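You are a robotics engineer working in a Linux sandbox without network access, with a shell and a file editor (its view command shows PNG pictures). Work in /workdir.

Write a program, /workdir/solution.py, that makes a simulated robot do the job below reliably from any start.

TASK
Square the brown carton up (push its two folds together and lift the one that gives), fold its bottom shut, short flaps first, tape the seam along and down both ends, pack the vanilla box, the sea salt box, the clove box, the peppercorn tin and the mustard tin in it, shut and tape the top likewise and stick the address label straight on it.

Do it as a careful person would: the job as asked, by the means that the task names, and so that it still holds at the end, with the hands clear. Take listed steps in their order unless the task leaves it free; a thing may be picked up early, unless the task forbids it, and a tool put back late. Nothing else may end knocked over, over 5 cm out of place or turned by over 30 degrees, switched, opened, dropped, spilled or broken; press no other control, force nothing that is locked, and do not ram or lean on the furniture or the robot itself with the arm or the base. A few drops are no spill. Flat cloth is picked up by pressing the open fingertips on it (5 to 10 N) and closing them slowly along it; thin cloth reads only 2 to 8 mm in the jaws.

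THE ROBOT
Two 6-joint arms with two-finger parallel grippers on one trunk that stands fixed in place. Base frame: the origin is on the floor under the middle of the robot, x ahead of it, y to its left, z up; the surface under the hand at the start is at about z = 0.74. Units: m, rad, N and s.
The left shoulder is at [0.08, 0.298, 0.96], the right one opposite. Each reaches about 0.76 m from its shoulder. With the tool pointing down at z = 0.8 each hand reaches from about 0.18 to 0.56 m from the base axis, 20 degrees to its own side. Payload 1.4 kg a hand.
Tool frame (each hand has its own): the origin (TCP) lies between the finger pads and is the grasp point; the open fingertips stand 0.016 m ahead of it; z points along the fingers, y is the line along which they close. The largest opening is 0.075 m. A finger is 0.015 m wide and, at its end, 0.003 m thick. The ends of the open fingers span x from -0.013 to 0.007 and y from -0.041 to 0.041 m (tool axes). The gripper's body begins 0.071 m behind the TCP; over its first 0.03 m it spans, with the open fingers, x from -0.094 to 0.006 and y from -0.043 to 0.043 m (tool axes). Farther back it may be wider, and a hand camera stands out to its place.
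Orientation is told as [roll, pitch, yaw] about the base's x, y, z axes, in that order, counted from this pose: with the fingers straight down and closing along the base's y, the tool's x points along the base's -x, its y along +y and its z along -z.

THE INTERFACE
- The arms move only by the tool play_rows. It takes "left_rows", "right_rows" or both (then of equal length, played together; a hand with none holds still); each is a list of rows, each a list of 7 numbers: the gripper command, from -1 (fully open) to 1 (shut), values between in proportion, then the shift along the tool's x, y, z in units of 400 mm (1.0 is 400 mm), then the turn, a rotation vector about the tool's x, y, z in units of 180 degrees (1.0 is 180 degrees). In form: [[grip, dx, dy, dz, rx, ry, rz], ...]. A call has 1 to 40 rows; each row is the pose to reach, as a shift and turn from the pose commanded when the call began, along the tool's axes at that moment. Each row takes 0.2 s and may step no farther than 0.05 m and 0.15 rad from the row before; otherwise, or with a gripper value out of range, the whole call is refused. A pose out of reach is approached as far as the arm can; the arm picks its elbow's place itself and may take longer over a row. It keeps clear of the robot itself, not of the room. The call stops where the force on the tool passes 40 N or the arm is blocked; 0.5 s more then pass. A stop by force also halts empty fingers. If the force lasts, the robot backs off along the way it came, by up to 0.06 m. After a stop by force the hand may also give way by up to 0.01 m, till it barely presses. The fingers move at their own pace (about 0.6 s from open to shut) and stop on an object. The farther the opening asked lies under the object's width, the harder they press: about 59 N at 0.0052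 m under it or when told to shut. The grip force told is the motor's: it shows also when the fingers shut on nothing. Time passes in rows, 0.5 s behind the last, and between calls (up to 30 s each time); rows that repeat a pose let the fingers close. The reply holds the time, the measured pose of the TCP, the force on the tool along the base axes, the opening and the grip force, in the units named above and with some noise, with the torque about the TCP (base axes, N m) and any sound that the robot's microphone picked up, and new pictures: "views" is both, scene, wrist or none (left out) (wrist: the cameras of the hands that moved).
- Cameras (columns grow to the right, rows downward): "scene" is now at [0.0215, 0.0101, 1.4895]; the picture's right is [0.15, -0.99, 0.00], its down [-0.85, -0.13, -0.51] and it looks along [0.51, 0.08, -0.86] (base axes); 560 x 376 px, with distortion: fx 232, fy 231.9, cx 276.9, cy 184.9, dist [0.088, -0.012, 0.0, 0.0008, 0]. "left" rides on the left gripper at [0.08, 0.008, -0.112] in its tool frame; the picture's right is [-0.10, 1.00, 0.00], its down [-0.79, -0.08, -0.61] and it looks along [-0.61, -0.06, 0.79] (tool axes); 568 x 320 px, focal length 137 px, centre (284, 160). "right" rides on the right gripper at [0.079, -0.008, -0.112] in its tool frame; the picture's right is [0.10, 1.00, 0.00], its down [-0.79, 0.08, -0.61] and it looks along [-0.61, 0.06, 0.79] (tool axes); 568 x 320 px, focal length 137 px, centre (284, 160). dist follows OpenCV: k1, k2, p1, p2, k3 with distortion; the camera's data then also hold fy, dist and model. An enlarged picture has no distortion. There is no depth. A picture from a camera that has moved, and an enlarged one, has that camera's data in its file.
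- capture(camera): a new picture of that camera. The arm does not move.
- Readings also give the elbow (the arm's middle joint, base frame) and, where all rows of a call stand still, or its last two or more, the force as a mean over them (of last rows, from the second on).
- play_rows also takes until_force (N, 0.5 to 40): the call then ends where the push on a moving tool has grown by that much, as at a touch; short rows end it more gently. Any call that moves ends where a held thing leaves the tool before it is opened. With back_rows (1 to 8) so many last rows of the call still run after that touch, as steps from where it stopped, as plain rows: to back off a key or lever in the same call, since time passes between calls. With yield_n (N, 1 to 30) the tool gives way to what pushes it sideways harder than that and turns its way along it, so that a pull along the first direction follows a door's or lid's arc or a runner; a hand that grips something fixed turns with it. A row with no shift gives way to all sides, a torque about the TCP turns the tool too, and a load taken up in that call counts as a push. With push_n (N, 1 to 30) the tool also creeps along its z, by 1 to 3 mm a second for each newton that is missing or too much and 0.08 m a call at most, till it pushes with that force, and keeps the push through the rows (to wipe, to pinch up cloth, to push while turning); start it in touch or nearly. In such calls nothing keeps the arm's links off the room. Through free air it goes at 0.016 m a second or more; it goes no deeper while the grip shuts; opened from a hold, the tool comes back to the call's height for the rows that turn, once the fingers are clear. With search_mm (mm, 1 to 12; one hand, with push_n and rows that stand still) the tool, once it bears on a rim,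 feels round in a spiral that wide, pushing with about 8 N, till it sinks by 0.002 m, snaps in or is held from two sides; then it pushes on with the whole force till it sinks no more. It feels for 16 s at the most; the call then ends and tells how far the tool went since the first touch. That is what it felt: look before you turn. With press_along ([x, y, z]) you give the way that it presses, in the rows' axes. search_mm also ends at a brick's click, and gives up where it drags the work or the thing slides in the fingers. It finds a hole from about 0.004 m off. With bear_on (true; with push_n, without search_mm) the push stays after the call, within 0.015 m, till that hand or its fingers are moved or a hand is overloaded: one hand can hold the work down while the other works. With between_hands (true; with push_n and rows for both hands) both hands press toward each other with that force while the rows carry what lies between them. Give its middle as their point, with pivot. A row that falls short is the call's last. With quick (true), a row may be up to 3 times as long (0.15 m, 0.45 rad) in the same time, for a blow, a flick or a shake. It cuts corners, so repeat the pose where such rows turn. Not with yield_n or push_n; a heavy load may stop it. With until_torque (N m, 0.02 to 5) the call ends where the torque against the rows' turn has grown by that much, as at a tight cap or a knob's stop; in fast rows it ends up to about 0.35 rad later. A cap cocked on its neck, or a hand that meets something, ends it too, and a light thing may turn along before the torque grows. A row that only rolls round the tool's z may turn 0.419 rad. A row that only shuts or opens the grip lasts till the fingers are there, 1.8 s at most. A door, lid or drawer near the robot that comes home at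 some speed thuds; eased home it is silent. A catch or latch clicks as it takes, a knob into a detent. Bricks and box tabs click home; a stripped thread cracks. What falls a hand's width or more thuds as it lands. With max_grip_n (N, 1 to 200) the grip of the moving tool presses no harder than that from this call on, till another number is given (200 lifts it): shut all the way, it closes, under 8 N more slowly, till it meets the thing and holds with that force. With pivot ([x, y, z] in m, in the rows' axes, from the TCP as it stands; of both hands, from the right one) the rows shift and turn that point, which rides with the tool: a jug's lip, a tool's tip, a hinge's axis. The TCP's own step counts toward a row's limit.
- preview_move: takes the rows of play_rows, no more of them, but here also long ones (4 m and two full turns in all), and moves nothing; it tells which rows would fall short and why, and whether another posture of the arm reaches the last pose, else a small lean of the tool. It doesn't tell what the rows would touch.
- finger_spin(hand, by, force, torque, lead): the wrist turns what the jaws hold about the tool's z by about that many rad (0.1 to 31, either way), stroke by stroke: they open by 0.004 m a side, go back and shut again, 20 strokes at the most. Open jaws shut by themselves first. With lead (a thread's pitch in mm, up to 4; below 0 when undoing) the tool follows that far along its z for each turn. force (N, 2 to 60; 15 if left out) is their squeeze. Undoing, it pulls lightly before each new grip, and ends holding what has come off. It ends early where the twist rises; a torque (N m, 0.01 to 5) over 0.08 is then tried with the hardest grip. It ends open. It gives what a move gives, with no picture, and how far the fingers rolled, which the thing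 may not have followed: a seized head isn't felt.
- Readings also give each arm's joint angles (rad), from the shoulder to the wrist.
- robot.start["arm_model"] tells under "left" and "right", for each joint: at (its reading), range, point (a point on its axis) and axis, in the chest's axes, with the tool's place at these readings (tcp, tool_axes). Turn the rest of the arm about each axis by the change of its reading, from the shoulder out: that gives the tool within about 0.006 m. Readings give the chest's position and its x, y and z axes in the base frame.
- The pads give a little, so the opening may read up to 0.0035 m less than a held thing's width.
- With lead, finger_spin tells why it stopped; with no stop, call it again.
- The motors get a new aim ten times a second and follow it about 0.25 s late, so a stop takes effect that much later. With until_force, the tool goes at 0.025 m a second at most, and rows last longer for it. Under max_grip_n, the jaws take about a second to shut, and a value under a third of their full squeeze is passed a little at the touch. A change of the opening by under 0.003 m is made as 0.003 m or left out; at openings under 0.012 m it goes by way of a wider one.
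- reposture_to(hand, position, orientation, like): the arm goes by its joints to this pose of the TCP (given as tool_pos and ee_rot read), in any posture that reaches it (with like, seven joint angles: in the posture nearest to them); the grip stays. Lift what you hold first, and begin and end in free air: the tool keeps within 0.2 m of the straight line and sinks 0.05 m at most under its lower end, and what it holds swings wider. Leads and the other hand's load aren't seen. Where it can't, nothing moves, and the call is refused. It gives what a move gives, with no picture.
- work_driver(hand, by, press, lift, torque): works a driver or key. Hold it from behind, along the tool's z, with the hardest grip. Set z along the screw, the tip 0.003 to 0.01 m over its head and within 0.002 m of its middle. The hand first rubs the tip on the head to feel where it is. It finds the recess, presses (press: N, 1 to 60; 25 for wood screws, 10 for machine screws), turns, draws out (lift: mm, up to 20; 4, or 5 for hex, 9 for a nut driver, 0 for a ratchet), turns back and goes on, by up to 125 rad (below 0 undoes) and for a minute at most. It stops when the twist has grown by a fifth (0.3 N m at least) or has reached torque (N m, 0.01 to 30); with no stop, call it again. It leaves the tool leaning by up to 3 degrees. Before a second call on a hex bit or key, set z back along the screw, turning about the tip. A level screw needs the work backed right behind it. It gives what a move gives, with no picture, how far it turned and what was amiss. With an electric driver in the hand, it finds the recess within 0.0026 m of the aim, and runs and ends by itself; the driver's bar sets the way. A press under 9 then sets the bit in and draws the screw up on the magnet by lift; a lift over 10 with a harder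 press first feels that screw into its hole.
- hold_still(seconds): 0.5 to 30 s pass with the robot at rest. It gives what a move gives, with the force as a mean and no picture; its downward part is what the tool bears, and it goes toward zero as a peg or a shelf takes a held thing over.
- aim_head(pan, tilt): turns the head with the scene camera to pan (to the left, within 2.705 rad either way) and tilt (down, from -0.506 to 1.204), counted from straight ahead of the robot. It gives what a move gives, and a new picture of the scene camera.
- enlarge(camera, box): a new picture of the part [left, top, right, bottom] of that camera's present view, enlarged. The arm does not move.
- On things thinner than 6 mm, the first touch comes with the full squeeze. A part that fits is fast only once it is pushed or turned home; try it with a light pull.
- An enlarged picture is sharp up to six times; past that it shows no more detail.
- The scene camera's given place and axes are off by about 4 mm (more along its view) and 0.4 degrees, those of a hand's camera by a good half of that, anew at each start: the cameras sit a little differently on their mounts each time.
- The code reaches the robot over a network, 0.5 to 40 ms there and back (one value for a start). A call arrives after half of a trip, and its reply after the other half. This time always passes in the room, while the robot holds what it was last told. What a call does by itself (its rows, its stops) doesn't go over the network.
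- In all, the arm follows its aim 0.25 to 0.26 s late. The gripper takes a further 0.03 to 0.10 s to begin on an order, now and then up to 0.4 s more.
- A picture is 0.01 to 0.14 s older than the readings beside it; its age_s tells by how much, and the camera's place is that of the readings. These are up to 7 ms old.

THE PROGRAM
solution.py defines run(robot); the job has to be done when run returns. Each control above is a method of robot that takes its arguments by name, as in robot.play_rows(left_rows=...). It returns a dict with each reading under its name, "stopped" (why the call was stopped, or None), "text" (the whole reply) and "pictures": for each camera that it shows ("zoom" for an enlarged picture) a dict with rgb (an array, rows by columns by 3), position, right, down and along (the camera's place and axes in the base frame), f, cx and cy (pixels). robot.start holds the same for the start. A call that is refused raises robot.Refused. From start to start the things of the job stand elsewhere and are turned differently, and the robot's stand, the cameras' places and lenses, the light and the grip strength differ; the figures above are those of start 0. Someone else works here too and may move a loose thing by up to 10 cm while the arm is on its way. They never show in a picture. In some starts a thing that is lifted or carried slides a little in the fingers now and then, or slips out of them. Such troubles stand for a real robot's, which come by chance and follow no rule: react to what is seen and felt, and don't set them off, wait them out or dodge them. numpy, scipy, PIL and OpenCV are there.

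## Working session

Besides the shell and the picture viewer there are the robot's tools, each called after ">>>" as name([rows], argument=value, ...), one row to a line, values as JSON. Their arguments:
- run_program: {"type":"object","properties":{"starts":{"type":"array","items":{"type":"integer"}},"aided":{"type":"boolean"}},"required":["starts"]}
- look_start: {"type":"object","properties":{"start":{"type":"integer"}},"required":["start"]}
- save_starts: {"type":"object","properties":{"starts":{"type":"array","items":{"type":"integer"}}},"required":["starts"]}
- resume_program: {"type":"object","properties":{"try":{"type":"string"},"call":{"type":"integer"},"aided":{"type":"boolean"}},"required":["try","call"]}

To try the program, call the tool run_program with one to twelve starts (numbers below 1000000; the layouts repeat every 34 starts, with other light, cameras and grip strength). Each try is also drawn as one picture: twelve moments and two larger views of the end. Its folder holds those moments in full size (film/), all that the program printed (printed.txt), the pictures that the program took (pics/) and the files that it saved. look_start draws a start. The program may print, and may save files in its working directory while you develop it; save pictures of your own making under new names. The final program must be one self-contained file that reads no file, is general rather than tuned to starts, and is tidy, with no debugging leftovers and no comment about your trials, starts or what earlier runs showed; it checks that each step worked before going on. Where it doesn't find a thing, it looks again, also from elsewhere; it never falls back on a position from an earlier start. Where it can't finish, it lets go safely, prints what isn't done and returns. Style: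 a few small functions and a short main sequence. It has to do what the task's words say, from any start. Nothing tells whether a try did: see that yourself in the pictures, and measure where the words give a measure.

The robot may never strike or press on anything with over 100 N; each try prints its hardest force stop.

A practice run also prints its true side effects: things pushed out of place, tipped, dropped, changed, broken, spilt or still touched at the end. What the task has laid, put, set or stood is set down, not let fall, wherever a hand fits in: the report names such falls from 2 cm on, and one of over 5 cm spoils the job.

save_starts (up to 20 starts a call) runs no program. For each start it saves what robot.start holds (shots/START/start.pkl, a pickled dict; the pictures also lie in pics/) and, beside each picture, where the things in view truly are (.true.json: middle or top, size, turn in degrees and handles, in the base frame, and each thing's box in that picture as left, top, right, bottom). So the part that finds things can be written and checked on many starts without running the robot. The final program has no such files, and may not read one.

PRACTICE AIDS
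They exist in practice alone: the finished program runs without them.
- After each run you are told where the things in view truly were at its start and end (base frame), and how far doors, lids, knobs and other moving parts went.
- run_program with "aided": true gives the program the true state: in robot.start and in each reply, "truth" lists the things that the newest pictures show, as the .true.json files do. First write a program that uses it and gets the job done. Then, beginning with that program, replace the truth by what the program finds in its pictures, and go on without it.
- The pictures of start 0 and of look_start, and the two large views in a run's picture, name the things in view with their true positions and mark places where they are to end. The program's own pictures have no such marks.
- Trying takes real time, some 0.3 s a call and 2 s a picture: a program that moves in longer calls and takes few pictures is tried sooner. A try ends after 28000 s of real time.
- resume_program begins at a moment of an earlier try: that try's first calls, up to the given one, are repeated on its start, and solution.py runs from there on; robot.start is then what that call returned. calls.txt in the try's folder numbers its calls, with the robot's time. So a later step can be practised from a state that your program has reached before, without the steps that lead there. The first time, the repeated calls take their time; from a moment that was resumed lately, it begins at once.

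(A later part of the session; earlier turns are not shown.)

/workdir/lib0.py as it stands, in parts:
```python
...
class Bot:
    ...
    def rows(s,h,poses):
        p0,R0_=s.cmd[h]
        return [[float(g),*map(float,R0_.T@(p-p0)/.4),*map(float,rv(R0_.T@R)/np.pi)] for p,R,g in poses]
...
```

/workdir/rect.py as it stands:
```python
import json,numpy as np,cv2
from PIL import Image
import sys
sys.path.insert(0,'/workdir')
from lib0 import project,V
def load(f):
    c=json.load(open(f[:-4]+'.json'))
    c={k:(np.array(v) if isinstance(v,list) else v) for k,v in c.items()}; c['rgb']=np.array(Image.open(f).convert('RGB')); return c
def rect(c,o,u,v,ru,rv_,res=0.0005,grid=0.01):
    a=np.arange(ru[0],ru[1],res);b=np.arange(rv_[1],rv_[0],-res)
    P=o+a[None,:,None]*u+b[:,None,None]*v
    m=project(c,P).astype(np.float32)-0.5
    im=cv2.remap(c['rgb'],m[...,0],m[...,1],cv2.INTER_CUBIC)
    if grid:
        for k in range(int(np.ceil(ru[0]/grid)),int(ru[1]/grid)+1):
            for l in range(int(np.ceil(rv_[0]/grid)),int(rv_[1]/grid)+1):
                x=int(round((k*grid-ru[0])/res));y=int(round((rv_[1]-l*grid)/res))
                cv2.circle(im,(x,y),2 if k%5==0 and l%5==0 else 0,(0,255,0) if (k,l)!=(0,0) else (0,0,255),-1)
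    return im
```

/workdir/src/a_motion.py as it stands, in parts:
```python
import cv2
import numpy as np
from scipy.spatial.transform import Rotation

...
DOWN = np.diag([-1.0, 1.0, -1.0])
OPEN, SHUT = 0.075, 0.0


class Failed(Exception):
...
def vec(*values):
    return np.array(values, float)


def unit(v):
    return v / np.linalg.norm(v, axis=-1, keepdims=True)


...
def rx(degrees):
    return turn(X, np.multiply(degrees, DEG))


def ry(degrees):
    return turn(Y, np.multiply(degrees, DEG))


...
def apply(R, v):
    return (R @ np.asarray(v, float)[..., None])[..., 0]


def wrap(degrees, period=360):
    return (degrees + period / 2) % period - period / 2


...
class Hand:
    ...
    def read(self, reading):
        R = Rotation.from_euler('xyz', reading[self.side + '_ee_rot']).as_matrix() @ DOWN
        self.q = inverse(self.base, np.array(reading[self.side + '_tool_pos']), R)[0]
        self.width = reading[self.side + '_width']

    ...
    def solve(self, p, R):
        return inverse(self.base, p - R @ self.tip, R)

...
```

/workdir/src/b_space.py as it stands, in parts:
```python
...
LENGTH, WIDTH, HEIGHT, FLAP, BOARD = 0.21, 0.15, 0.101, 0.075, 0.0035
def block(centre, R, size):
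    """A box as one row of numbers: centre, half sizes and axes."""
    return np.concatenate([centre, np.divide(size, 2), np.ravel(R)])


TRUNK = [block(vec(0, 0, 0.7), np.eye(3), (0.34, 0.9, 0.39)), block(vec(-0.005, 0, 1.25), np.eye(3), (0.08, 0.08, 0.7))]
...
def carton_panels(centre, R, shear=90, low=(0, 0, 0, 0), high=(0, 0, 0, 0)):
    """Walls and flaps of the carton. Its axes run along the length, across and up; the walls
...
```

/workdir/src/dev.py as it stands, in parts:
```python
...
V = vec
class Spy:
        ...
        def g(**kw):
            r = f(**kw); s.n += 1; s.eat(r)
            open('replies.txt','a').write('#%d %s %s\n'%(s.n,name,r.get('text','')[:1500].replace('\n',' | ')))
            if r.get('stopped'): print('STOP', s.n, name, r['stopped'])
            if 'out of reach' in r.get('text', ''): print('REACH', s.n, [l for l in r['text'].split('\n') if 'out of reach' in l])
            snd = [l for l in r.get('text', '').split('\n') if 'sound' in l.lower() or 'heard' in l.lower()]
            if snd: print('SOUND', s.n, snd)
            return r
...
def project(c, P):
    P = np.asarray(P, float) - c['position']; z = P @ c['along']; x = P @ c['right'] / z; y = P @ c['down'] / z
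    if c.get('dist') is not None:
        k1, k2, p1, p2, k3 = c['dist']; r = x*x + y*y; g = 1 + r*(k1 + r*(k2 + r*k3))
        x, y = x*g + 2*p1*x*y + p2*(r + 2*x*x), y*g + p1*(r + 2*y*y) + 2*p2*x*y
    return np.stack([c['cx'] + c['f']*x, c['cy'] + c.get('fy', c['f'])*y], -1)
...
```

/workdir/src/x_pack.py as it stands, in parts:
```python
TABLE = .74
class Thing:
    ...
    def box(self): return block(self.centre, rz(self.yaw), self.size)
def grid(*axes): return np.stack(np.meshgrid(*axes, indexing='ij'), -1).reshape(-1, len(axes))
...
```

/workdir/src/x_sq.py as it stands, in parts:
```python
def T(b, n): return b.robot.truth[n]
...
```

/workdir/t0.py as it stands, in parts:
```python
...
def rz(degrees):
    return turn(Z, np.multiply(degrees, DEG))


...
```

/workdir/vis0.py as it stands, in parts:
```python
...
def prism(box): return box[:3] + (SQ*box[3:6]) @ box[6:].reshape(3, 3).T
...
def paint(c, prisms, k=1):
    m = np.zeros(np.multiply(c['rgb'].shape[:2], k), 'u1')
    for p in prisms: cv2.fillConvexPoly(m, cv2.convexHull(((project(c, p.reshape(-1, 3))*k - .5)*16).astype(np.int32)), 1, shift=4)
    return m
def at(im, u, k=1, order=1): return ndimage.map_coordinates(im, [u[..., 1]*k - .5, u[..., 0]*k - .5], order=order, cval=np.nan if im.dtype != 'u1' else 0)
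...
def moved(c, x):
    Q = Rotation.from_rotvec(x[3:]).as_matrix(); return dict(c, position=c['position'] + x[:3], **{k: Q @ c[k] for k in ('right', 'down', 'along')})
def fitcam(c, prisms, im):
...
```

View /workdir/pics/a.png

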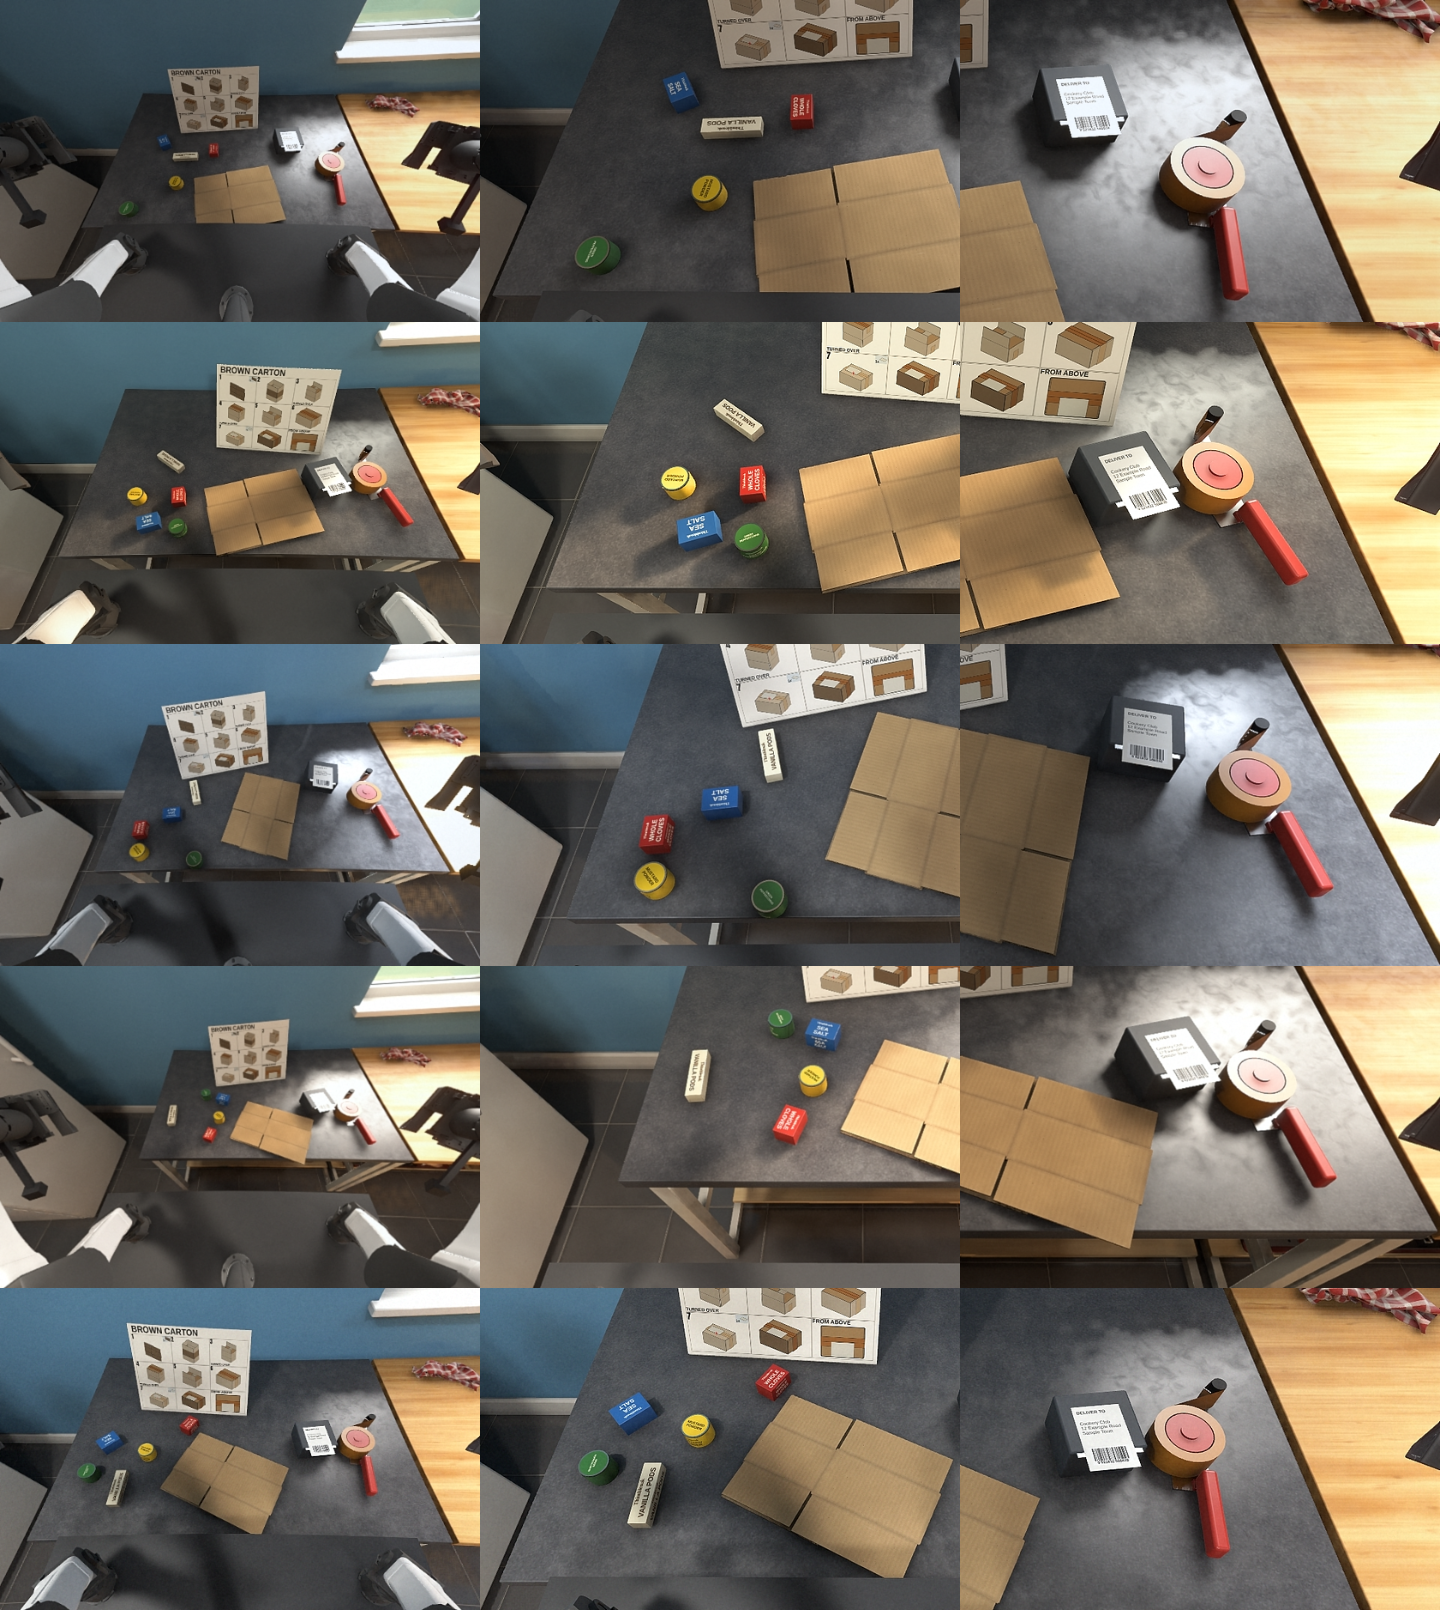

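```bash
cd /workdir
cat > t2.py <<'EOF'
from vis0 import *
import glob
from maps import truth
S={}; gains=[]
def stats(c,T,full):
    u=project(full,grid(np.linspace(.35,.95,30),np.linspace(-.4,.4,30),[.74])); px=np.stack([at(full['rgb'][...,k].astype('f4'),u) for k in range(3)],-1); px=px[np.isfinite(px).all(1)]
    sat=(px.max(1)-px.min(1))/(px.max(1)+1); px=px[(px.max(1)<np.percentile(px.max(1),55))]; ref=np.median(px/px.mean(1,keepdims=True),0); gains.append([*ref,np.median(px)])
    hsv=cv2.cvtColor((c['rgb']/ref/255).astype('f4'),cv2.COLOR_RGB2HSV)
    for n,t in T.items():
        if n=='brown carton inside': F=rz(t['yaw']+90); b=block(V(*t['top'][:2],.745)+F@V(.045,-.075,0),F,(.2,.3,.005))
        elif 'size' in t and 'carton' not in n and 'gun' not in n: b=block(V(*t['centre']),rz(t['yaw']),np.array(t['size'])*.75+.001)
        elif 'gun' in n:
            G=rz(t['yaw']); 
            for k,b in (('handle',block(V(*t['centre'])+G@V(-.0937,-.0173,0),G,(.09,.012,.015))),('hub',block(V(*t['centre'])+G@V(.035,.009,.025),G,(.04,.04,.001)))):
                m=paint(c,[prism(b)])>0
                if m.sum()>30: S.setdefault(k,[]).append(np.percentile(hsv[m]+V(30,0,0)-V(360,0,0)*(hsv[m][:,:1]>330),(25,50,75),0)-V(30,0,0))
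            continue
        else: continue
        m=paint(c,[prism(b)])>0
        if m.sum()>30: S.setdefault(n,[]).append(np.percentile(hsv[m]-V(360,0,0)*(hsv[m][:,:1]>330),(25,50,75),0))
for d in sorted(glob.glob('runs/050*')):
    st,log=pickle.load(open(d+'/data.pkl','rb')); full=log[0][1]['pictures']['scene']
    for l in log[1:3]: stats(l[1]['pictures']['zoom'],{t['name']:t for t in l[1]['truth']},full)
for n,v in S.items():
    v=np.array(v); print(n.ljust(20),'H %.0f..%.0f (q %.0f..%.0f) S %.2f..%.2f (q %.2f..%.2f) V %.2f..%.2f (q %.2f)'%(v[:,1,0].min(),v[:,1,0].max(),v[:,0,0].min(),v[:,2,0].max(),v[:,1,1].min(),v[:,1,1].max(),v[:,0,1].min(),v[:,2,1].max(),v[:,1,2].min(),v[:,1,2].max(),v[:,0,2].min()))
print(np.array(gains)[::2].round(2).T)
import json
for d in sorted(glob.glob('runs/050*')):
    st,log=pickle.load(open(d+'/data.pkl','rb')); T={t['name']:t for l in log[:4] for t in l[1]['truth']}; f,g,a=T.get('label feeder'),T.get('red tape gun'),T['address label']; print(int(d[-2:])%34,a['centre'][:2],a['yaw']+90,f and (rz(-a['yaw']-90)@(V(*f['centre'])-a['centre'])).round(3),g and (g['centre'][:2],g['yaw']))
EOF
python t2.py
```

```text
vanilla box          H 40..70 (q 37..88) S 0.07..0.23 (q 0.06..0.29) V 0.35..1.00 (q 0.17)
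brown carton inside  H 32..40 (q 32..42) S 0.35..0.47 (q 0.34..0.48) V 0.41..0.95 (q 0.38)
sea salt box         H 211..215 (q 210..216) S 0.59..0.65 (q 0.38..0.71) V 0.30..0.71 (q 0.22)
clove box            H 5..9 (q 3..13) S 0.60..0.77 (q 0.38..0.81) V 0.47..0.91 (q 0.28)
peppercorn tin       H 97..121 (q 76..129) S 0.34..0.53 (q 0.11..0.55) V 0.26..0.46 (q 0.17)
mustard tin          H 44..54 (q 41..60) S 0.54..0.79 (q 0.42..0.84) V 0.42..0.85 (q 0.30)
address label        H 31..224 (q 24..225) S 0.03..0.10 (q 0.02..0.12) V 0.69..1.04 (q 0.57)
handle               H 3..6 (q 1..6) S 0.68..0.77 (q 0.51..0.78) V 0.32..0.93 (q 0.24)
hub                  H -6..7 (q -7..7) S 0.22..0.66 (q 0.19..0.69) V 0.85..0.97 (q 0.82)
label feeder         H 87..193 (q 48..201) S 0.03..0.10 (q 0.02..0.11) V 0.53..1.04 (q 0.36)
[[ 1.01  1.09  1.02  1.02  0.95  1.07  1.04  1.07  0.97  1.06  1.02  0.97]
 [ 0.99  0.99  1.01  1.01  0.99  0.98  1.    0.99  0.99  1.    1.01  1.  ]
 [ 1.    0.92  0.98  0.97  1.06  0.95  0.96  0.93  1.04  0.95  0.97  1.03]
 [47.71 53.18 54.6  69.34 60.32 62.8  57.72 54.73 66.13 59.13 58.11 54.16]]
1 [0.55, -0.254] 5.0 None ([0.416, -0.429], -9.0)
2 [0.683, -0.312] 15.0 None None
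3 [0.462, -0.317] 16.0 [ 0.026 -0.    -0.038] ([0.465, -0.475], 15.0)
5 [0.516, -0.251] 4.0 None ([0.49, -0.435], 15.0)
7 [0.587, -0.356] -13.0 None ([0.487, -0.529], 6.0)
10 [0.4, -0.203] -7.0 [ 0.026  0.    -0.038] ([0.452, -0.383], -6.0)
14 [0.6, -0.414] 13.0 None None
18 [0.45, -0.212] 2.0 None ([0.456, -0.376], -11.0)
19 [0.475, -0.269] 6.0 None ([0.46, -0.416], -8.0)
26 [0.588, -0.35] -4.0 None ([0.461, -0.501], 0.0)
27 [0.5, -0.425] 0.0 [ 0.026  0.    -0.038] ([0.394, -0.548], 5.0)
32 [0.663, -0.29] 0.0 None None
```

```bash
cd /workdir; mkdir -p old; cp -r src old/src_experiments; cat > src/c_sight.py <<'EOF'


# ---------------------------------------------------------------- pictures

GRAIN = 0.004


def prism(box):
    """A box as a solid: the corners of its lower and of its upper face."""
    corners = np.array([[[i, j, k] for i, j in ((-1, -1), (1, -1), (1, 1), (-1, 1))] for k in (-1, 1)])
    return box[:3] + (corners * box[3:6]) @ box[6:].reshape(3, 3).T


def drum(box):
    """The upright cylinder in a box, as a solid."""
    ring = apply(rz(np.arange(0, 360, 15)), X * 1.006)
    return box[:3] + (np.array([ring - Z, ring + Z]) * box[3:6]) @ box[6:].reshape(3, 3).T


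def edges(solids):
    parts = [(np.stack([s, np.roll(s, 1, 1)], 2).reshape(-1, 2, 3), np.swapaxes(s, 0, 1)) for s in solids]
    return np.concatenate([part for pair in parts for part in pair])


def fill(shape, outlines):
    """A mask of the convex hulls of some sets of pixels."""
    mask = np.zeros(shape, np.uint8)
    for points in outlines:
        points = np.clip(points[np.isfinite(points).all(1)], -1e4, 1e4)
        if len(points):
            cv2.fillConvexPoly(mask, cv2.convexHull(np.round(16 * points - 8).astype(np.int32)), 1, shift=4)
    return mask


def ramp(values, low, high):
    return np.clip((values - low) / (high - low), 0, 1)


class View:
    """A picture, its camera, and which of its pixels may be trusted."""

    def __init__(self, picture, balance=1.0):
        self.rgb = (picture['rgb'] / balance / 255).astype(np.float32)
        self.place = np.array(picture['position'], float)
        self.axes = Rotation.from_matrix(np.column_stack([picture[k] for k in ('right', 'down', 'along')])).as_matrix()
        self.focal = vec(picture['f'], picture.get('fy', picture['f']))
        self.middle = vec(picture['cx'], picture['cy'])
        self.lens = np.zeros(5) if picture.get('dist') is None else picture['dist']
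        self.free = np.ones(self.rgb.shape[:2], np.float32)

    def moved(self, error):
        """The same picture, with its camera shifted and turned in its own axes."""
        view = copy.copy(self)
        view.place = self.place + self.axes @ error[:3]
        view.axes = self.axes @ Rotation.from_rotvec(error[3:]).as_matrix()
        return view

    def project(self, points):
        x, y, z = np.moveaxis((points - self.place) @ self.axes, -1, 0)
        z = np.where(z > 0.01, z, np.nan)
        x, y, (k1, k2, p1, p2, k3) = x / z, y / z, self.lens
        r = x * x + y * y
        gain = 1 + r * (k1 + r * (k2 + r * k3))
        bent = [x * gain + 2 * p1 * x * y + p2 * (r + 2 * x * x), y * gain + p1 * (r + 2 * y * y) + 2 * p2 * x * y]
        return self.middle + self.focal * np.stack(bent, -1)

    def scale(self, points):
        """Pixels to a metre at these points."""
        return self.focal[0] / np.abs((points - self.place) @ self.axes[:, 2])

    @staticmethod
    def sample(image, pixels):
        at = np.nan_to_num(pixels.reshape(-1, 2), nan=-9.0) - 0.5
        return ndimage.map_coordinates(image, at.T[::-1], float, order=1).reshape(pixels.shape[:-1])

    def paint(self, solids, fine=1):
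        return fill(np.multiply(self.free.shape, fine), [fine * self.project(s.reshape(-1, 3)) for s in solids])

    def without(self, solids, margin=2):
        """The same picture, with these solids and some pixels round them not to be trusted."""
        view = copy.copy(self)
        view.free = self.free * (1 - cv2.dilate(self.paint(solids), np.ones((2 * margin + 1,) * 2, np.uint8)))
        return view

    def colour(self, hue, span, least, most=2.0):
        """How much each pixel has a hue within span degrees, and a saturation from least to most."""
        h, s, v = cv2.split(cv2.cvtColor(cv2.GaussianBlur(self.rgb, (0, 0), 0.6), cv2.COLOR_RGB2HSV))
        s = s * v / (v + 0.02)
        return ramp(np.abs(wrap(h - hue)), 1.3 * span, 0.8 * span) * ramp(s, 0.6 * least, 1.4 * least) * ramp(s, most + 0.1, most)

    def closed(self, image, point, size):
        """An image without the print and gaps that are smaller than size at this point."""
        width = 2 * int(size * self.scale(point) / 2) + 1
        return cv2.morphologyEx(image, cv2.MORPH_CLOSE, cv2.getStructuringElement(cv2.MORPH_ELLIPSE, (width, width)))

    def rim(self, solids):
        """Points on the outline of solids, as edge numbers and places along them, with the outward directions."""
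        ends = self.project(edges(solids))
        run = np.nan_to_num(ends[:, 1] - ends[:, 0])
        counts = np.minimum(np.linalg.norm(run, axis=1) / 3 + 0.7, 150).astype(int)
        index = np.repeat(np.arange(len(ends)), counts)
        along = np.concatenate([(np.arange(n) + 0.5) / max(n, 1) for n in counts])[:, None]
        pixels, normals = ends[index, 0] + along * run[index], unit(run[index, ::-1] * vec(1, -1))
        mask = self.paint(solids, 4)
        ahead, behind = (self.sample(mask, 4 * (pixels + step * normals)) > 0.5 for step in (0.5, -0.5))
        normals[ahead] *= -1
        keep = (ahead != behind) & (self.sample(mask, 4 * (pixels + 3 * normals)) < 0.5) & (self.sample(self.free, pixels) > 0.99)
        return index[keep], along[keep], normals[keep]

    def seek(self, image, pixels, normals, reach):
        """Where, within reach along the normals, the image falls most steeply, and by how much."""
        steps = np.linspace(-1.5, 1.5, 49)
        line = pixels[:, None] + (reach[:, None] * steps)[..., None] * normals[:, None]
        values, free = self.sample(image, line), self.sample(self.free, line)
        fall = ndimage.correlate1d(values, vec(1, 2, 3, 3, 3, 0, -3, -3, -3, -2, -1) / 12, axis=1)
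        fall = np.where(ndimage.minimum_filter1d(free, 11, axis=1) > 0.99, fall, 0)
        best = 8 + (fall * (1 - 0.3 * steps ** 2))[:, 8:-8].argmax(1)
        a, b, c = (fall[np.arange(len(best)), best + k] for k in (-1, 0, 1))
        return reach * (steps[best] + np.clip((a - c) / np.minimum(2 * (a - 2 * b + c), -1e-9), -1, 1) / 16), b


def match(model, images, guess, spread, reaches, usable=None):
    """Adjust the numbers of a model until its outlines lie on the edges of some images.

    model(numbers) gives a view and a list of solids for each image. The search narrows through
    reaches (m). Returns the numbers and, for each image, the part of the outline that met an edge."""
    def outline(numbers, rims):
        points = []
        for (view, solids), (index, along, _) in zip(model(numbers), rims):
            ends = edges(solids)[index]
            points.append(ends[:, 0] + along * (ends[:, 1] - ends[:, 0]))
            yield view, points[-1], view.project(points[-1])

    state = np.zeros(len(guess))
    for reach in reaches:
        numbers = guess + spread * state
        rims = [view.rim(solids) for view, solids in model(numbers)]
        found = []
        for (view, points, pixels), image, (_, _, normals) in zip(outline(numbers, rims), images, rims):
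            span = np.clip(reach * view.scale(points), 2, 60)
            offset, fall = view.seek(image, pixels, normals, span)
            good = np.ones(len(points), bool) if usable is None else usable(view, points)
            strength = ramp(fall / max(np.percentile(np.append(fall, 0), 75), 0.05), 0.25, 0.7) * good
            found.append((pixels, normals, offset, span, strength, good))
        pixels, normals, offset, span, strength, _ = map(np.concatenate, zip(*found))
        shifted = [np.concatenate([p for _, _, p in outline(numbers + 0.01 * step, rims)]) for step in np.diag(spread)]
        slope = np.nan_to_num(((np.array(shifted) - pixels) * normals).sum(-1).T / 0.01)
        step = np.zeros(len(guess))
        for tolerance in (0.6, 0.4, 0.25, 0.2, 0.2):
            weight = strength / (1 + ((offset - slope @ step) / (tolerance * span)) ** 2) / (0.5 * span) ** 2
            step = np.linalg.solve(slope.T @ (weight[:, None] * slope) + np.eye(len(guess)), slope.T @ (weight * offset) - state)
        state = state + step
    met = [(s * (np.abs(o) < 0.6 * r)).sum() / max(good.sum(), 8) for _, _, o, r, s, good in found]
    return guess + spread * state, np.array(met)


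def ground(low, high):
    """A grid of points on the plane of the table; x runs down the rows."""
    xs, ys = (np.arange(a, b, GRAIN) + GRAIN / 2 for a, b in zip(low, high))
    return np.stack(np.meshgrid(xs, ys, [TABLE], indexing='ij'), -1)[:, :, 0]


def search(view, image, shape, yaws, low, high, border=0.012):
    """The place (x, y, yaw) between two corners where a shape best covers what stands out in an image."""
    points = ground(low - 0.2, high + 0.2)
    pixels = view.project(points)
    free = view.sample(view.free, pixels).astype(np.float32)
    plan = view.sample(image, pixels).astype(np.float32) * free
    allowed = ((points[..., :2] > low) & (points[..., :2] < high)).all(-1)
    best = (low + high) / 2
    for _ in range(2):
        results = []
        for yaw in yaws:
            corners = [s.reshape(-1, 3) - view.place for s in shape(vec(*best[:2], yaw))]
            shadows = [(view.place + c * (TABLE - view.place[2]) / c[:, 2:])[:, 1::-1] - best[1::-1] for c in corners]
            half = int((np.abs(np.vstack(shadows)).max() + border) / GRAIN) + 1
            inside = fill((2 * half + 1,) * 2, [s / GRAIN + half + 0.5 for s in shadows])
            ring = cv2.dilate(inside, np.ones((3, 3), np.uint8), iterations=round(border / GRAIN)) - inside
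            within, around, seen = (cv2.filter2D(a, -1, k / np.float32(k.sum()), borderType=cv2.BORDER_CONSTANT)
                                    for a, k in ((plan, inside), (plan, ring), (free, ring)))
            score = np.where(allowed, within - around / np.maximum(seen, 0.3), -9)
            results.append((score.max(), *points.reshape(-1, 3)[score.argmax(), :2], yaw))
        score, *best = max(results)
        best = np.array(best)
    return best, score
EOF
cat > src/d_things.py <<'EOF'


# ---------------------------------------------------------------- the things on the table

class Thing:
    """A rigid thing of boxes and drums, standing on the table at a place (x, y, yaw)."""

    def __init__(self, name, parts, colour, period=360, around=()):
        self.name, self.parts, self.colour, self.period, self.around = name, parts, colour, period, around
        self.place = None

    def frame(self, place=None):
        x, y, yaw = self.place if place is None else place
        return vec(x, y, TABLE), rz(yaw)

    def solids(self, place=None):
        origin, R = self.frame(place)
        return [origin + form(box) @ R.T for form, box in self.parts]

    def boxes(self, place=None):
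        """All of it as an obstacle, with the parts that are not looked for."""
        origin, R = self.frame(place)
        return [block(origin + R @ box[:3], R @ box[6:].reshape(3, 3), 2 * box[3:6]) for box in [b for _, b in self.parts] + list(self.around)]

    def find(self, view, low, high):
        """Look for the thing between two corners of the table, and tell whether it is there."""
        image = view.closed(self.colour(view).astype(np.float32), vec(*(low + high) / 2, TABLE), 0.008)
        guess, score = search(view, image, self.solids, np.arange(0, self.period, 10), low, high)
        place, met = match(lambda place: [(view, self.solids(place))], [image], guess, vec(0.01, 0.01, 10), (0.012, 0.008, 0.005, 0.004, 0.004))
        self.quality = score, met[0]
        self.place = place
        return score > 0.2 and met[0] > 0.4


def upright(x, y, size, foot=0.0):
    return block(vec(x, y, foot + size[2] / 2), np.eye(3), size)


def pale(view):
    """Brightness, for white things, on a scale that copes with shade and glare."""
    return np.log(view.rgb[..., 1:].min(-1) + 0.08) / 1.2 + 2


def item(name, form, size, colour):
    thing = Thing(name, [(form, upright(0, 0, size))], colour, 180 if form is prism else 1)
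    thing.size, thing.round = np.array(size), form is drum
    return thing


def items():
    return [item('vanilla box', prism, (0.115, 0.032, 0.026), pale),
            item('sea salt box', prism, (0.066, 0.046, 0.04), lambda view: view.colour(213, 25, 0.35)),
            item('clove box', prism, (0.06, 0.042, 0.036), lambda view: view.colour(4, 14, 0.35)),
            item('peppercorn tin', drum, (0.053, 0.053, 0.04), lambda view: view.colour(115, 45, 0.2)),
            item('mustard tin', drum, (0.053, 0.053, 0.04), lambda view: view.colour(53, 11, 0.42))]


def tape_gun():
    roll, handle = upright(0.035, 0.009, (0.108, 0.108, 0.048), 0.005), upright(-0.0937, -0.0173, (0.12, 0.022, 0.032), 0.013)
    return Thing('tape gun', [(drum, roll), (prism, handle)], lambda view: view.colour(15, 28, 0.25),
                 around=[upright(0.11, -0.035, (0.088, 0.056, 0.058))])


def label_on_feeder():
    return Thing('address label', [(prism, upright(0, 0, (0.114, 0.076, 0.0004), 0.0748))], pale, 180,
                 around=[upright(0.024, 0, (0.125, 0.12, 0.075))])


def leaflet(width=0.44, height=0.36, lean=30):
    R = ry(lean)
    return Thing('leaflet', [(prism, block(R @ vec(0, 0, height / 2), R, (0.004, width, height)))], pale)


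class Carton:
    """The carton: its place (x, y, yaw), its shear, and the angles of the flaps at its two ends.

    Its length runs along the y of its frame. It lies on a long wall, with the low flaps toward the
    robot, or stands with the high flaps up. Walls and flaps are counted far, left, near, right."""

    name = 'carton'

    def __init__(self):
        self.place, self.shear, self.low, self.high = None, 178.0, np.zeros(4), np.zeros(4)
        self.standing = False

    def frame(self, place=None):
        """The middle of the squared carton, and its axes."""
        x, y, yaw = self.place if place is None else place
        above = BOARD + WIDTH / 2 if not self.standing else HEIGHT / 2 + (0.002 if self.low.min() > 80 else FLAP)
        return vec(x, y, TABLE + above), rz(yaw)

    def boxes(self, place=None, bends=None):
        centre, F = self.frame(place)
        shear, low, high = (self.shear, self.low, self.high) if bends is None else (bends[0], bends[1:5], bends[5:])
        return carton_panels(centre, F @ rz(90) @ rx(0 if self.standing else 90), shear, low, high)

    def solids(self, place=None, bends=None):
        return [prism(box) for box in self.boxes(place, bends)]

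    @staticmethod
    def colour(view):
        return view.colour(34, 14, 0.22)
EOF
python - <<'EOF'
s=open('/workdir/src/a_motion.py').read()
s=s.replace("import cv2\nimport numpy as np\n","import copy\n\nimport cv2\nimport numpy as np\nfrom scipy import ndimage\n").replace("OPEN, SHUT = 0.075, 0.0\n","OPEN, SHUT = 0.075, 0.0\nTABLE = 0.74\n")
open('/workdir/src/a_motion.py','w').write(s)
EOF
cat > vis.py <<'EOF'
import pickle,glob,os,sys,time
os.environ['OMP_NUM_THREADS']='1'
for f in sorted(glob.glob('/workdir/src/[a-l]_*.py')): exec(compile(open(f).read(),f,'exec'))
from PIL import Image
np.set_printoptions(precision=4, suppress=True, linewidth=200); V=vec
def data():
    for d in sorted(glob.glob('/workdir/runs/050*')):
        st,log=pickle.load(open(d+'/data.pkl','rb')); yield int(d[-2:]),st,log,{t['name']:t for l in log[:-1] for t in l[1]['truth']}
def pic(l): return list(l[1]['pictures'].values())[0]
def draw(view,solids,k=1,im=None,col=(0,255,255)):
    if im is None: im=cv2.resize((np.clip(view.rgb,0,1)**.8*255).astype('u1'),None,fx=k,fy=k,interpolation=cv2.INTER_CUBIC)
    for a,b in view.project(edges(solids))*k:
        if np.isfinite([a,b]).all(): cv2.line(im,tuple((a*16-8).astype(int).tolist()),tuple((b*16-8).astype(int).tolist()),col,1,cv2.LINE_8,4)
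    return im
def sheet(ims,cols,name='/workdir/pics/a.png'):
    h,w=max(i.shape[0] for i in ims),max(i.shape[1] for i in ims); ims=[np.pad(i,((0,h-i.shape[0]),(0,w-i.shape[1]),(0,0))) for i in ims]; ims+=[0*ims[0]]*(-len(ims)%cols)
    Image.fromarray(np.vstack([np.hstack(ims[i:i+cols]) for i in range(0,len(ims),cols)])).save(name)
EOF
cat > t.py <<'EOF'
from vis import *
ims=[]
for n,st,log,T in data():
    v=View(pic(log[0])); g=ground((0.,-.9),(1.25,.8)); plan=np.stack([v.sample(v.rgb[...,k],v.project(g)) for k in range(3)],-1)
    lp=np.log(ndimage.gaussian_filter(plan,(.7,.7,0))+.05)
    gx=np.abs(np.gradient(lp,axis=0)).sum(-1); gy=np.abs(np.gradient(lp,axis=1)).sum(-1)
    px=np.median(gx[:,(g[0,:,1]>-.55)&(g[0,:,1]<.42)],1); py=np.median(gy[(g[:,0,0]>.33)&(g[:,0,0]<.9)],0)
    pk=lambda p,c:[(round(c[i],3),round(p[i],2)) for i in sorted(np.argsort(-p*(p==ndimage.maximum_filter1d(p,7)))[:4])]
    print(n,np.array(pk(px,g[:,0,0])).ravel(),np.array(pk(py,g[0,:,1])).ravel())
    img=v.closed(pale(v).astype('f4'),V(.8,0,.9),.03); lf=leaflet(); p,s=search(v,img,lf.solids,range(-30,31,10),V(.55,-.4),V(.95,.4),.03)
    x,met=match(lambda x:[(v,leaflet(*x[3:]).solids(x[:3]))],[img],V(*p,.44,.36,30),V(.03,.03,10,.03,.05,15),(.05,.04,.03,.02,.01,.01)); print('   leaflet',x.round(3),met.round(2),round(s,2))
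    ims.append(draw(v,leaflet(*x[3:]).solids(x[:3]))[30:280,80:480])
sheet(ims,4)
EOF
time python t.py
```

```text
35 [0.194 0.21  0.774 0.08  0.826 0.08  0.998 0.17 ] [-0.61   1.48  -0.242  0.08  -0.17   0.07   0.606  0.35 ]
   leaflet [ 0.523  0.078  4.766  0.367  0.394 30.736] [0.65] 0.12
36 [0.19  0.37  0.29  0.59  0.334 0.57  0.602 0.13 ] [-0.67   1.38  -0.218  0.12   0.154  0.17   0.55   0.22 ]
   leaflet [ 0.478  0.117 -5.244  0.386  0.437 29.296] [0.54] 0.11
37 [0.018 1.51  0.19  0.43  0.234 0.62  1.03  0.12 ] [-0.666  1.42  -0.278  0.09  -0.258  0.09   0.534  0.28 ]
   leaflet [ 0.559 -0.071 -5.592  0.46   0.35  29.25 ] [0.44] 0.09
39 [0.198 0.3   0.266 0.77  0.286 0.48  1.09  0.25 ] [-0.622  1.18  -0.13   0.16   0.134  0.17   0.594  0.31 ]
   leaflet [ 0.556  0.083  4.857  0.445  0.396 29.453] [0.47] 0.13
41 [0.182 0.29  0.222 0.35  0.782 0.08  1.03  0.23 ] [-0.726  1.3   -0.35   0.09   0.218  0.09   0.498  0.3  ]
   leaflet [ 0.525  0.065 14.905  0.445  0.385 30.591] [0.44] 0.19
44 [0.19  0.35  0.294 0.09  0.714 0.09  0.986 0.31 ] [-0.566  1.47  -0.13   0.1    0.082  0.09   0.654  0.33 ]
   leaflet [ 0.679  0.117 -8.534  0.427  0.306 30.049] [0.85] 0.13
48 [0.186 0.51  0.286 0.68  0.326 0.76  1.114 0.19 ] [-0.754  1.16  -0.394  0.1    0.126  0.11   0.438  0.29 ]
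   leaflet [ 0.57  -0.126 11.075  0.421  0.34  26.434] [0.3] 0.02
52 [0.026 1.55  0.182 0.37  0.734 0.13  0.966 0.34 ] [-0.57   1.33  -0.034  0.13   0.414  0.09   0.634  0.31 ]
   leaflet [ 0.635  0.192 -9.969  0.421  0.302 30.415] [0.86] 0.21
53 [0.022 1.57  0.194 0.26  0.762 0.08  0.986 0.41 ] [-0.622  1.21   0.162  0.09   0.406  0.07   0.594  0.36 ]
   leaflet [ 0.588  0.187 -4.018  0.44   0.346 31.072] [0.6] 0.18
60 [0.186 0.26  0.258 0.73  0.274 0.53  0.71  0.42 ] [-0.718  1.22  -0.286  0.11   0.114  0.12   0.486  0.26 ]
   leaflet [ 0.592 -0.054  0.319  0.465  0.363 30.51 ] [0.46] 0.11
61 [0.19  0.39  0.45  0.11  0.618 0.32  1.178 0.37 ] [-0.762  1.3   -0.366  0.12  -0.15   0.1    0.442  0.31 ]
   leaflet [ 0.625 -0.107 -0.487  0.421  0.303 29.436] [0.84] 0.13
66 [0.206 0.51  0.246 0.58  0.658 0.31  1.23  0.42 ] [-0.674  1.38  -0.522  0.09  -0.258  0.09   0.538  0.24 ]
   leaflet [ 0.655  0.025  0.254  0.426  0.304 30.232] [0.91] 0.23
real	0m5.663s
user	0m5.459s
sys	0m0.136s
```

View /workdir/pics/a.png

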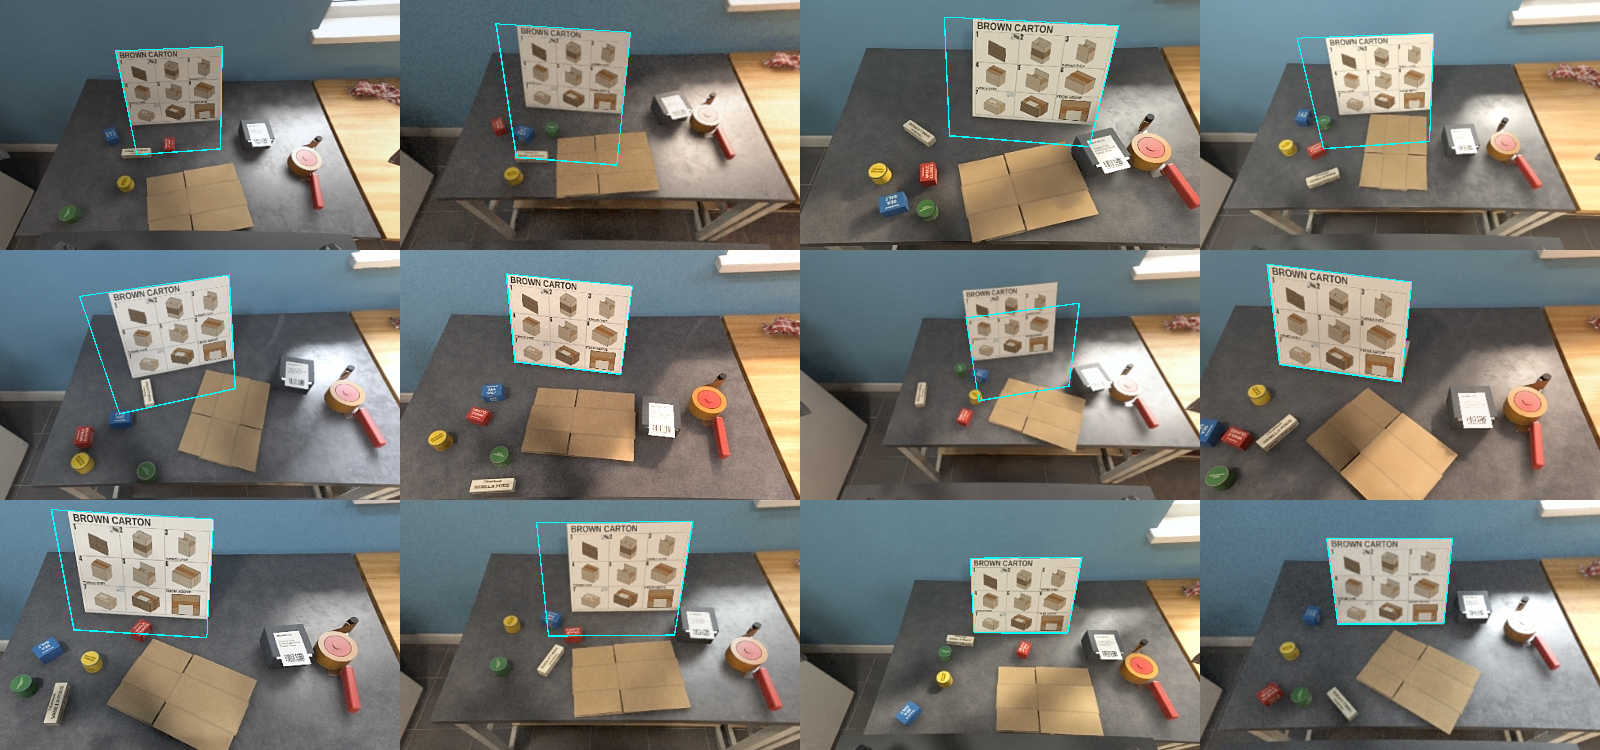

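```bash
cd /workdir; python - <<'EOF'
s=open('src/c_sight.py').read()
s=s.replace("""    points = ground(low - 0.2, high + 0.2)
""","""    def shadows(x, y, yaw):
        corners = [s.reshape(-1, 3) - view.place for s in shape(vec(x, y, yaw))]
        return [(view.place + c * (TABLE - view.place[2]) / c[:, 2:])[:, 1::-1] - (y, x) for c in corners]

    reach = np.abs(np.vstack(shadows(*high, yaws[0]))).max() + 0.1
    points = ground(low - reach, high + reach)
""").replace("""            corners = [s.reshape(-1, 3) - view.place for s in shape(vec(*best[:2], yaw))]
            shadows = [(view.place + c * (TABLE - view.place[2]) / c[:, 2:])[:, 1::-1] - best[1::-1] for c in corners]
            half = int((np.abs(np.vstack(shadows)).max() + border) / GRAIN) + 1
            inside = fill((2 * half + 1,) * 2, [s / GRAIN + half + 0.5 for s in shadows])
""","""            outlines = shadows(*best[:2], yaw)
            half = int((np.abs(np.vstack(outlines)).max() + border) / GRAIN) + 1
            inside = fill((2 * half + 1,) * 2, [s / GRAIN + half + 0.5 for s in outlines])
""")
s+='''

def table_corners(view):
    """The near right and the far left corner of the table: its first long straight edges seen from the middle."""
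    points = ground(vec(0.15, -0.85), vec(1.0, 0.85))
    plan = np.stack([view.sample(view.rgb[..., k], view.project(points)) for k in range(3)], -1)
    plan = np.log(ndimage.gaussian_filter(plan, (0.7, 0.7, 0)) + 0.05)
    xs, ys = points[:, 0, 0], points[0, :, 1]
    across = np.median(np.abs(np.gradient(plan, axis=0)).sum(-1)[:, np.abs(ys) < 0.45], 1)
    along = np.median(np.abs(np.gradient(plan, axis=1)).sum(-1)[xs > 0.35], 0)
    near = xs[(across > 0.07 + 1.5 * np.median(across)) & (xs < 0.42)].max(initial=0.19)
    sides = ys[(along > 0.07 + 1.5 * np.median(along)) & (np.abs(ys) > 0.4)]
    return vec(near, sides[sides < 0].max(initial=-0.8)), vec(0.9, sides[sides > 0].min(initial=0.8))
'''
open('src/c_sight.py','w').write(s)
s=open('src/d_things.py').read()
s=s.replace("""def leaflet(width=0.44, height=0.36, lean=30):
    R = ry(lean)
    return Thing('leaflet', [(prism, block(R @ vec(0, 0, height / 2), R, (0.004, width, height)))], pale)
""","""def leaflet():
    return Thing('leaflet', [(prism, block(ry(30) @ vec(0, 0, 0.1515), ry(30), (0.004, 0.423, 0.303)))], pale, FACING, 0.03)
""").replace("""    def __init__(self, name, parts, colour, period=360, around=()):
        self.name, self.parts, self.colour, self.period, self.around = name, parts, colour, period, around
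""","""    def __init__(self, name, parts, colour, yaws, print_size=0.008, around=()):
        self.name, self.parts, self.colour, self.yaws, self.print_size, self.around = name, parts, colour, yaws, print_size, around
""").replace("TABLE), 0.008)","TABLE), self.print_size)").replace("np.arange(0, self.period, 10)","self.yaws").replace("180 if form is prism else 1)","range(0, 180, 10) if form is prism else [0])").replace("view.colour(15, 28, 0.25),","view.colour(15, 28, 0.25), range(-180, 180, 10),").replace("pale, 180,","pale, FACING,").replace("class Thing:","FACING = range(-60, 61, 6)\n\n\nclass Thing:")
open('src/d_things.py','w').write(s)
EOF
cat > t.py <<'EOF'
from vis import *
ims=[]; E={}
for n,st,log,T in data():
    t0=time.time(); v=View(pic(log[0])); px=np.stack([v.sample(v.rgb[...,k],v.project(ground(V(.35,-.4),V(.9,.4))[::5,::5])) for k in range(3)],-1).reshape(-1,3); px=px[px.max(1)<np.median(px.max(1))]; bal=np.median(px/px.mean(1,keepdims=True),0)
    deck=[prism(TRUNK[0])]; v,vi,vt,vc=[View(pic(l),bal).without(deck) for l in log[:4]]
    low,high=table_corners(v); lf=leaflet(); lf.find(v,V(.5,-.5),V(.95,.5)); known=lf.solids()
    c=Carton(); shape=lambda p:c.solids(p+V(*(rz(p[2])@V(0,.075,0))[:2],0)); img=c.colour(v); p,s=search(v.without(known),img,shape,range(-90,90,6),low,high)
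    p,met=match(lambda p:[(vc.without(known),shape(p))],[c.colour(vc)],p,V(.01,.01,5),(.02,.012,.006,.004)); c.place=p+V(*(rz(p[2])@V(0,.075,0))[:2],0); known+=c.solids()
    t=T['brown carton inside']; ref=V(*(V(*t['top'])+rz(t['yaw']+90)@V(.045,-.075,0))[:2],t['yaw']+90); off=p-ref; off[2]=wrap(off[2],180)
    line='%d tab %s lf %s %s | carton %s %.2f %.2f'%(n,np.r_[low,high[1]].round(2),lf.place.round(2),np.round(lf.quality,2),(off*V(1e3,1e3,1)).round(1),s,met[0]); a,b=draw(vi,[]),draw(vt,[])
    for th,vv,im in [(tape_gun(),vt,b),(label_on_feeder(),vt,b)]+[(i,vi,a) for i in items()[::-1]]:
        ok=th.find(vv.without(known,1),low,high); known+=th.solids() if 'label' not in th.name else [prism(x) for x in th.boxes()]; draw(vv,th.solids(),im=im); t=T.get(th.name,T.get('red '+th.name))
        e=th.place-V(*t['centre'][:2],t['yaw']+90*('label' in th.name)) if t else np.full(3,np.nan); e[:2]=(e[:2]-off[:2])*1e3; e[2]=wrap(e[2],180)*('tin' not in th.name); E.setdefault(th.name,[]).append([*e,*th.quality])
    print(line,'%.1fs'%(time.time()-t0)); ims+=[a[:,:470],b[:,:400]]
for k,e in E.items(): e=np.array(e); print(k,'mean',np.nanmean(e,0).round(1)[:3],'maxdev',np.nanmax(np.abs(e-np.nanmean(e,0)),0).round(1)[:3],'score',e[:,3].min().round(2),'met',e[:,4].min().round(2))
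sheet([np.hstack(ims[i:i+2]) for i in range(0,24,2)][:8],2)
EOF
time python t.py
```

```text
Traceback (most recent call last):
  File "/workdir/t.py", line 10, in <module>
    line='%d tab %s lf %s %s | carton %s %.2f %.2f'%(n,np.r_[low,high[1]].round(2),lf.place.round(2),np.round(lf.quality,2),(off*V(1e3,1e3,1)).round(1),s,met[0]); a,b=draw(vi,[]),draw(vt,[])
                                                                                                                                                                       ~~~~^^^^^^^
  File "/workdir/vis.py", line 12, in draw
    for a,b in view.project(edges(solids))*k:
                            ~~~~~^^^^^^^^
  File "/workdir/src/c_sight.py", line 22, in edges
    return np.concatenate([part for pair in parts for part in pair])
           ~~~~~~~~~~~~~~^^^^^^^^^^^^^^^^^^^^^^^^^^^^^^^^^^^^^^^^^^^
ValueError: need at least one array to concatenate

real	0m3.683s
user	0m3.545s
sys	0m0.075s
```

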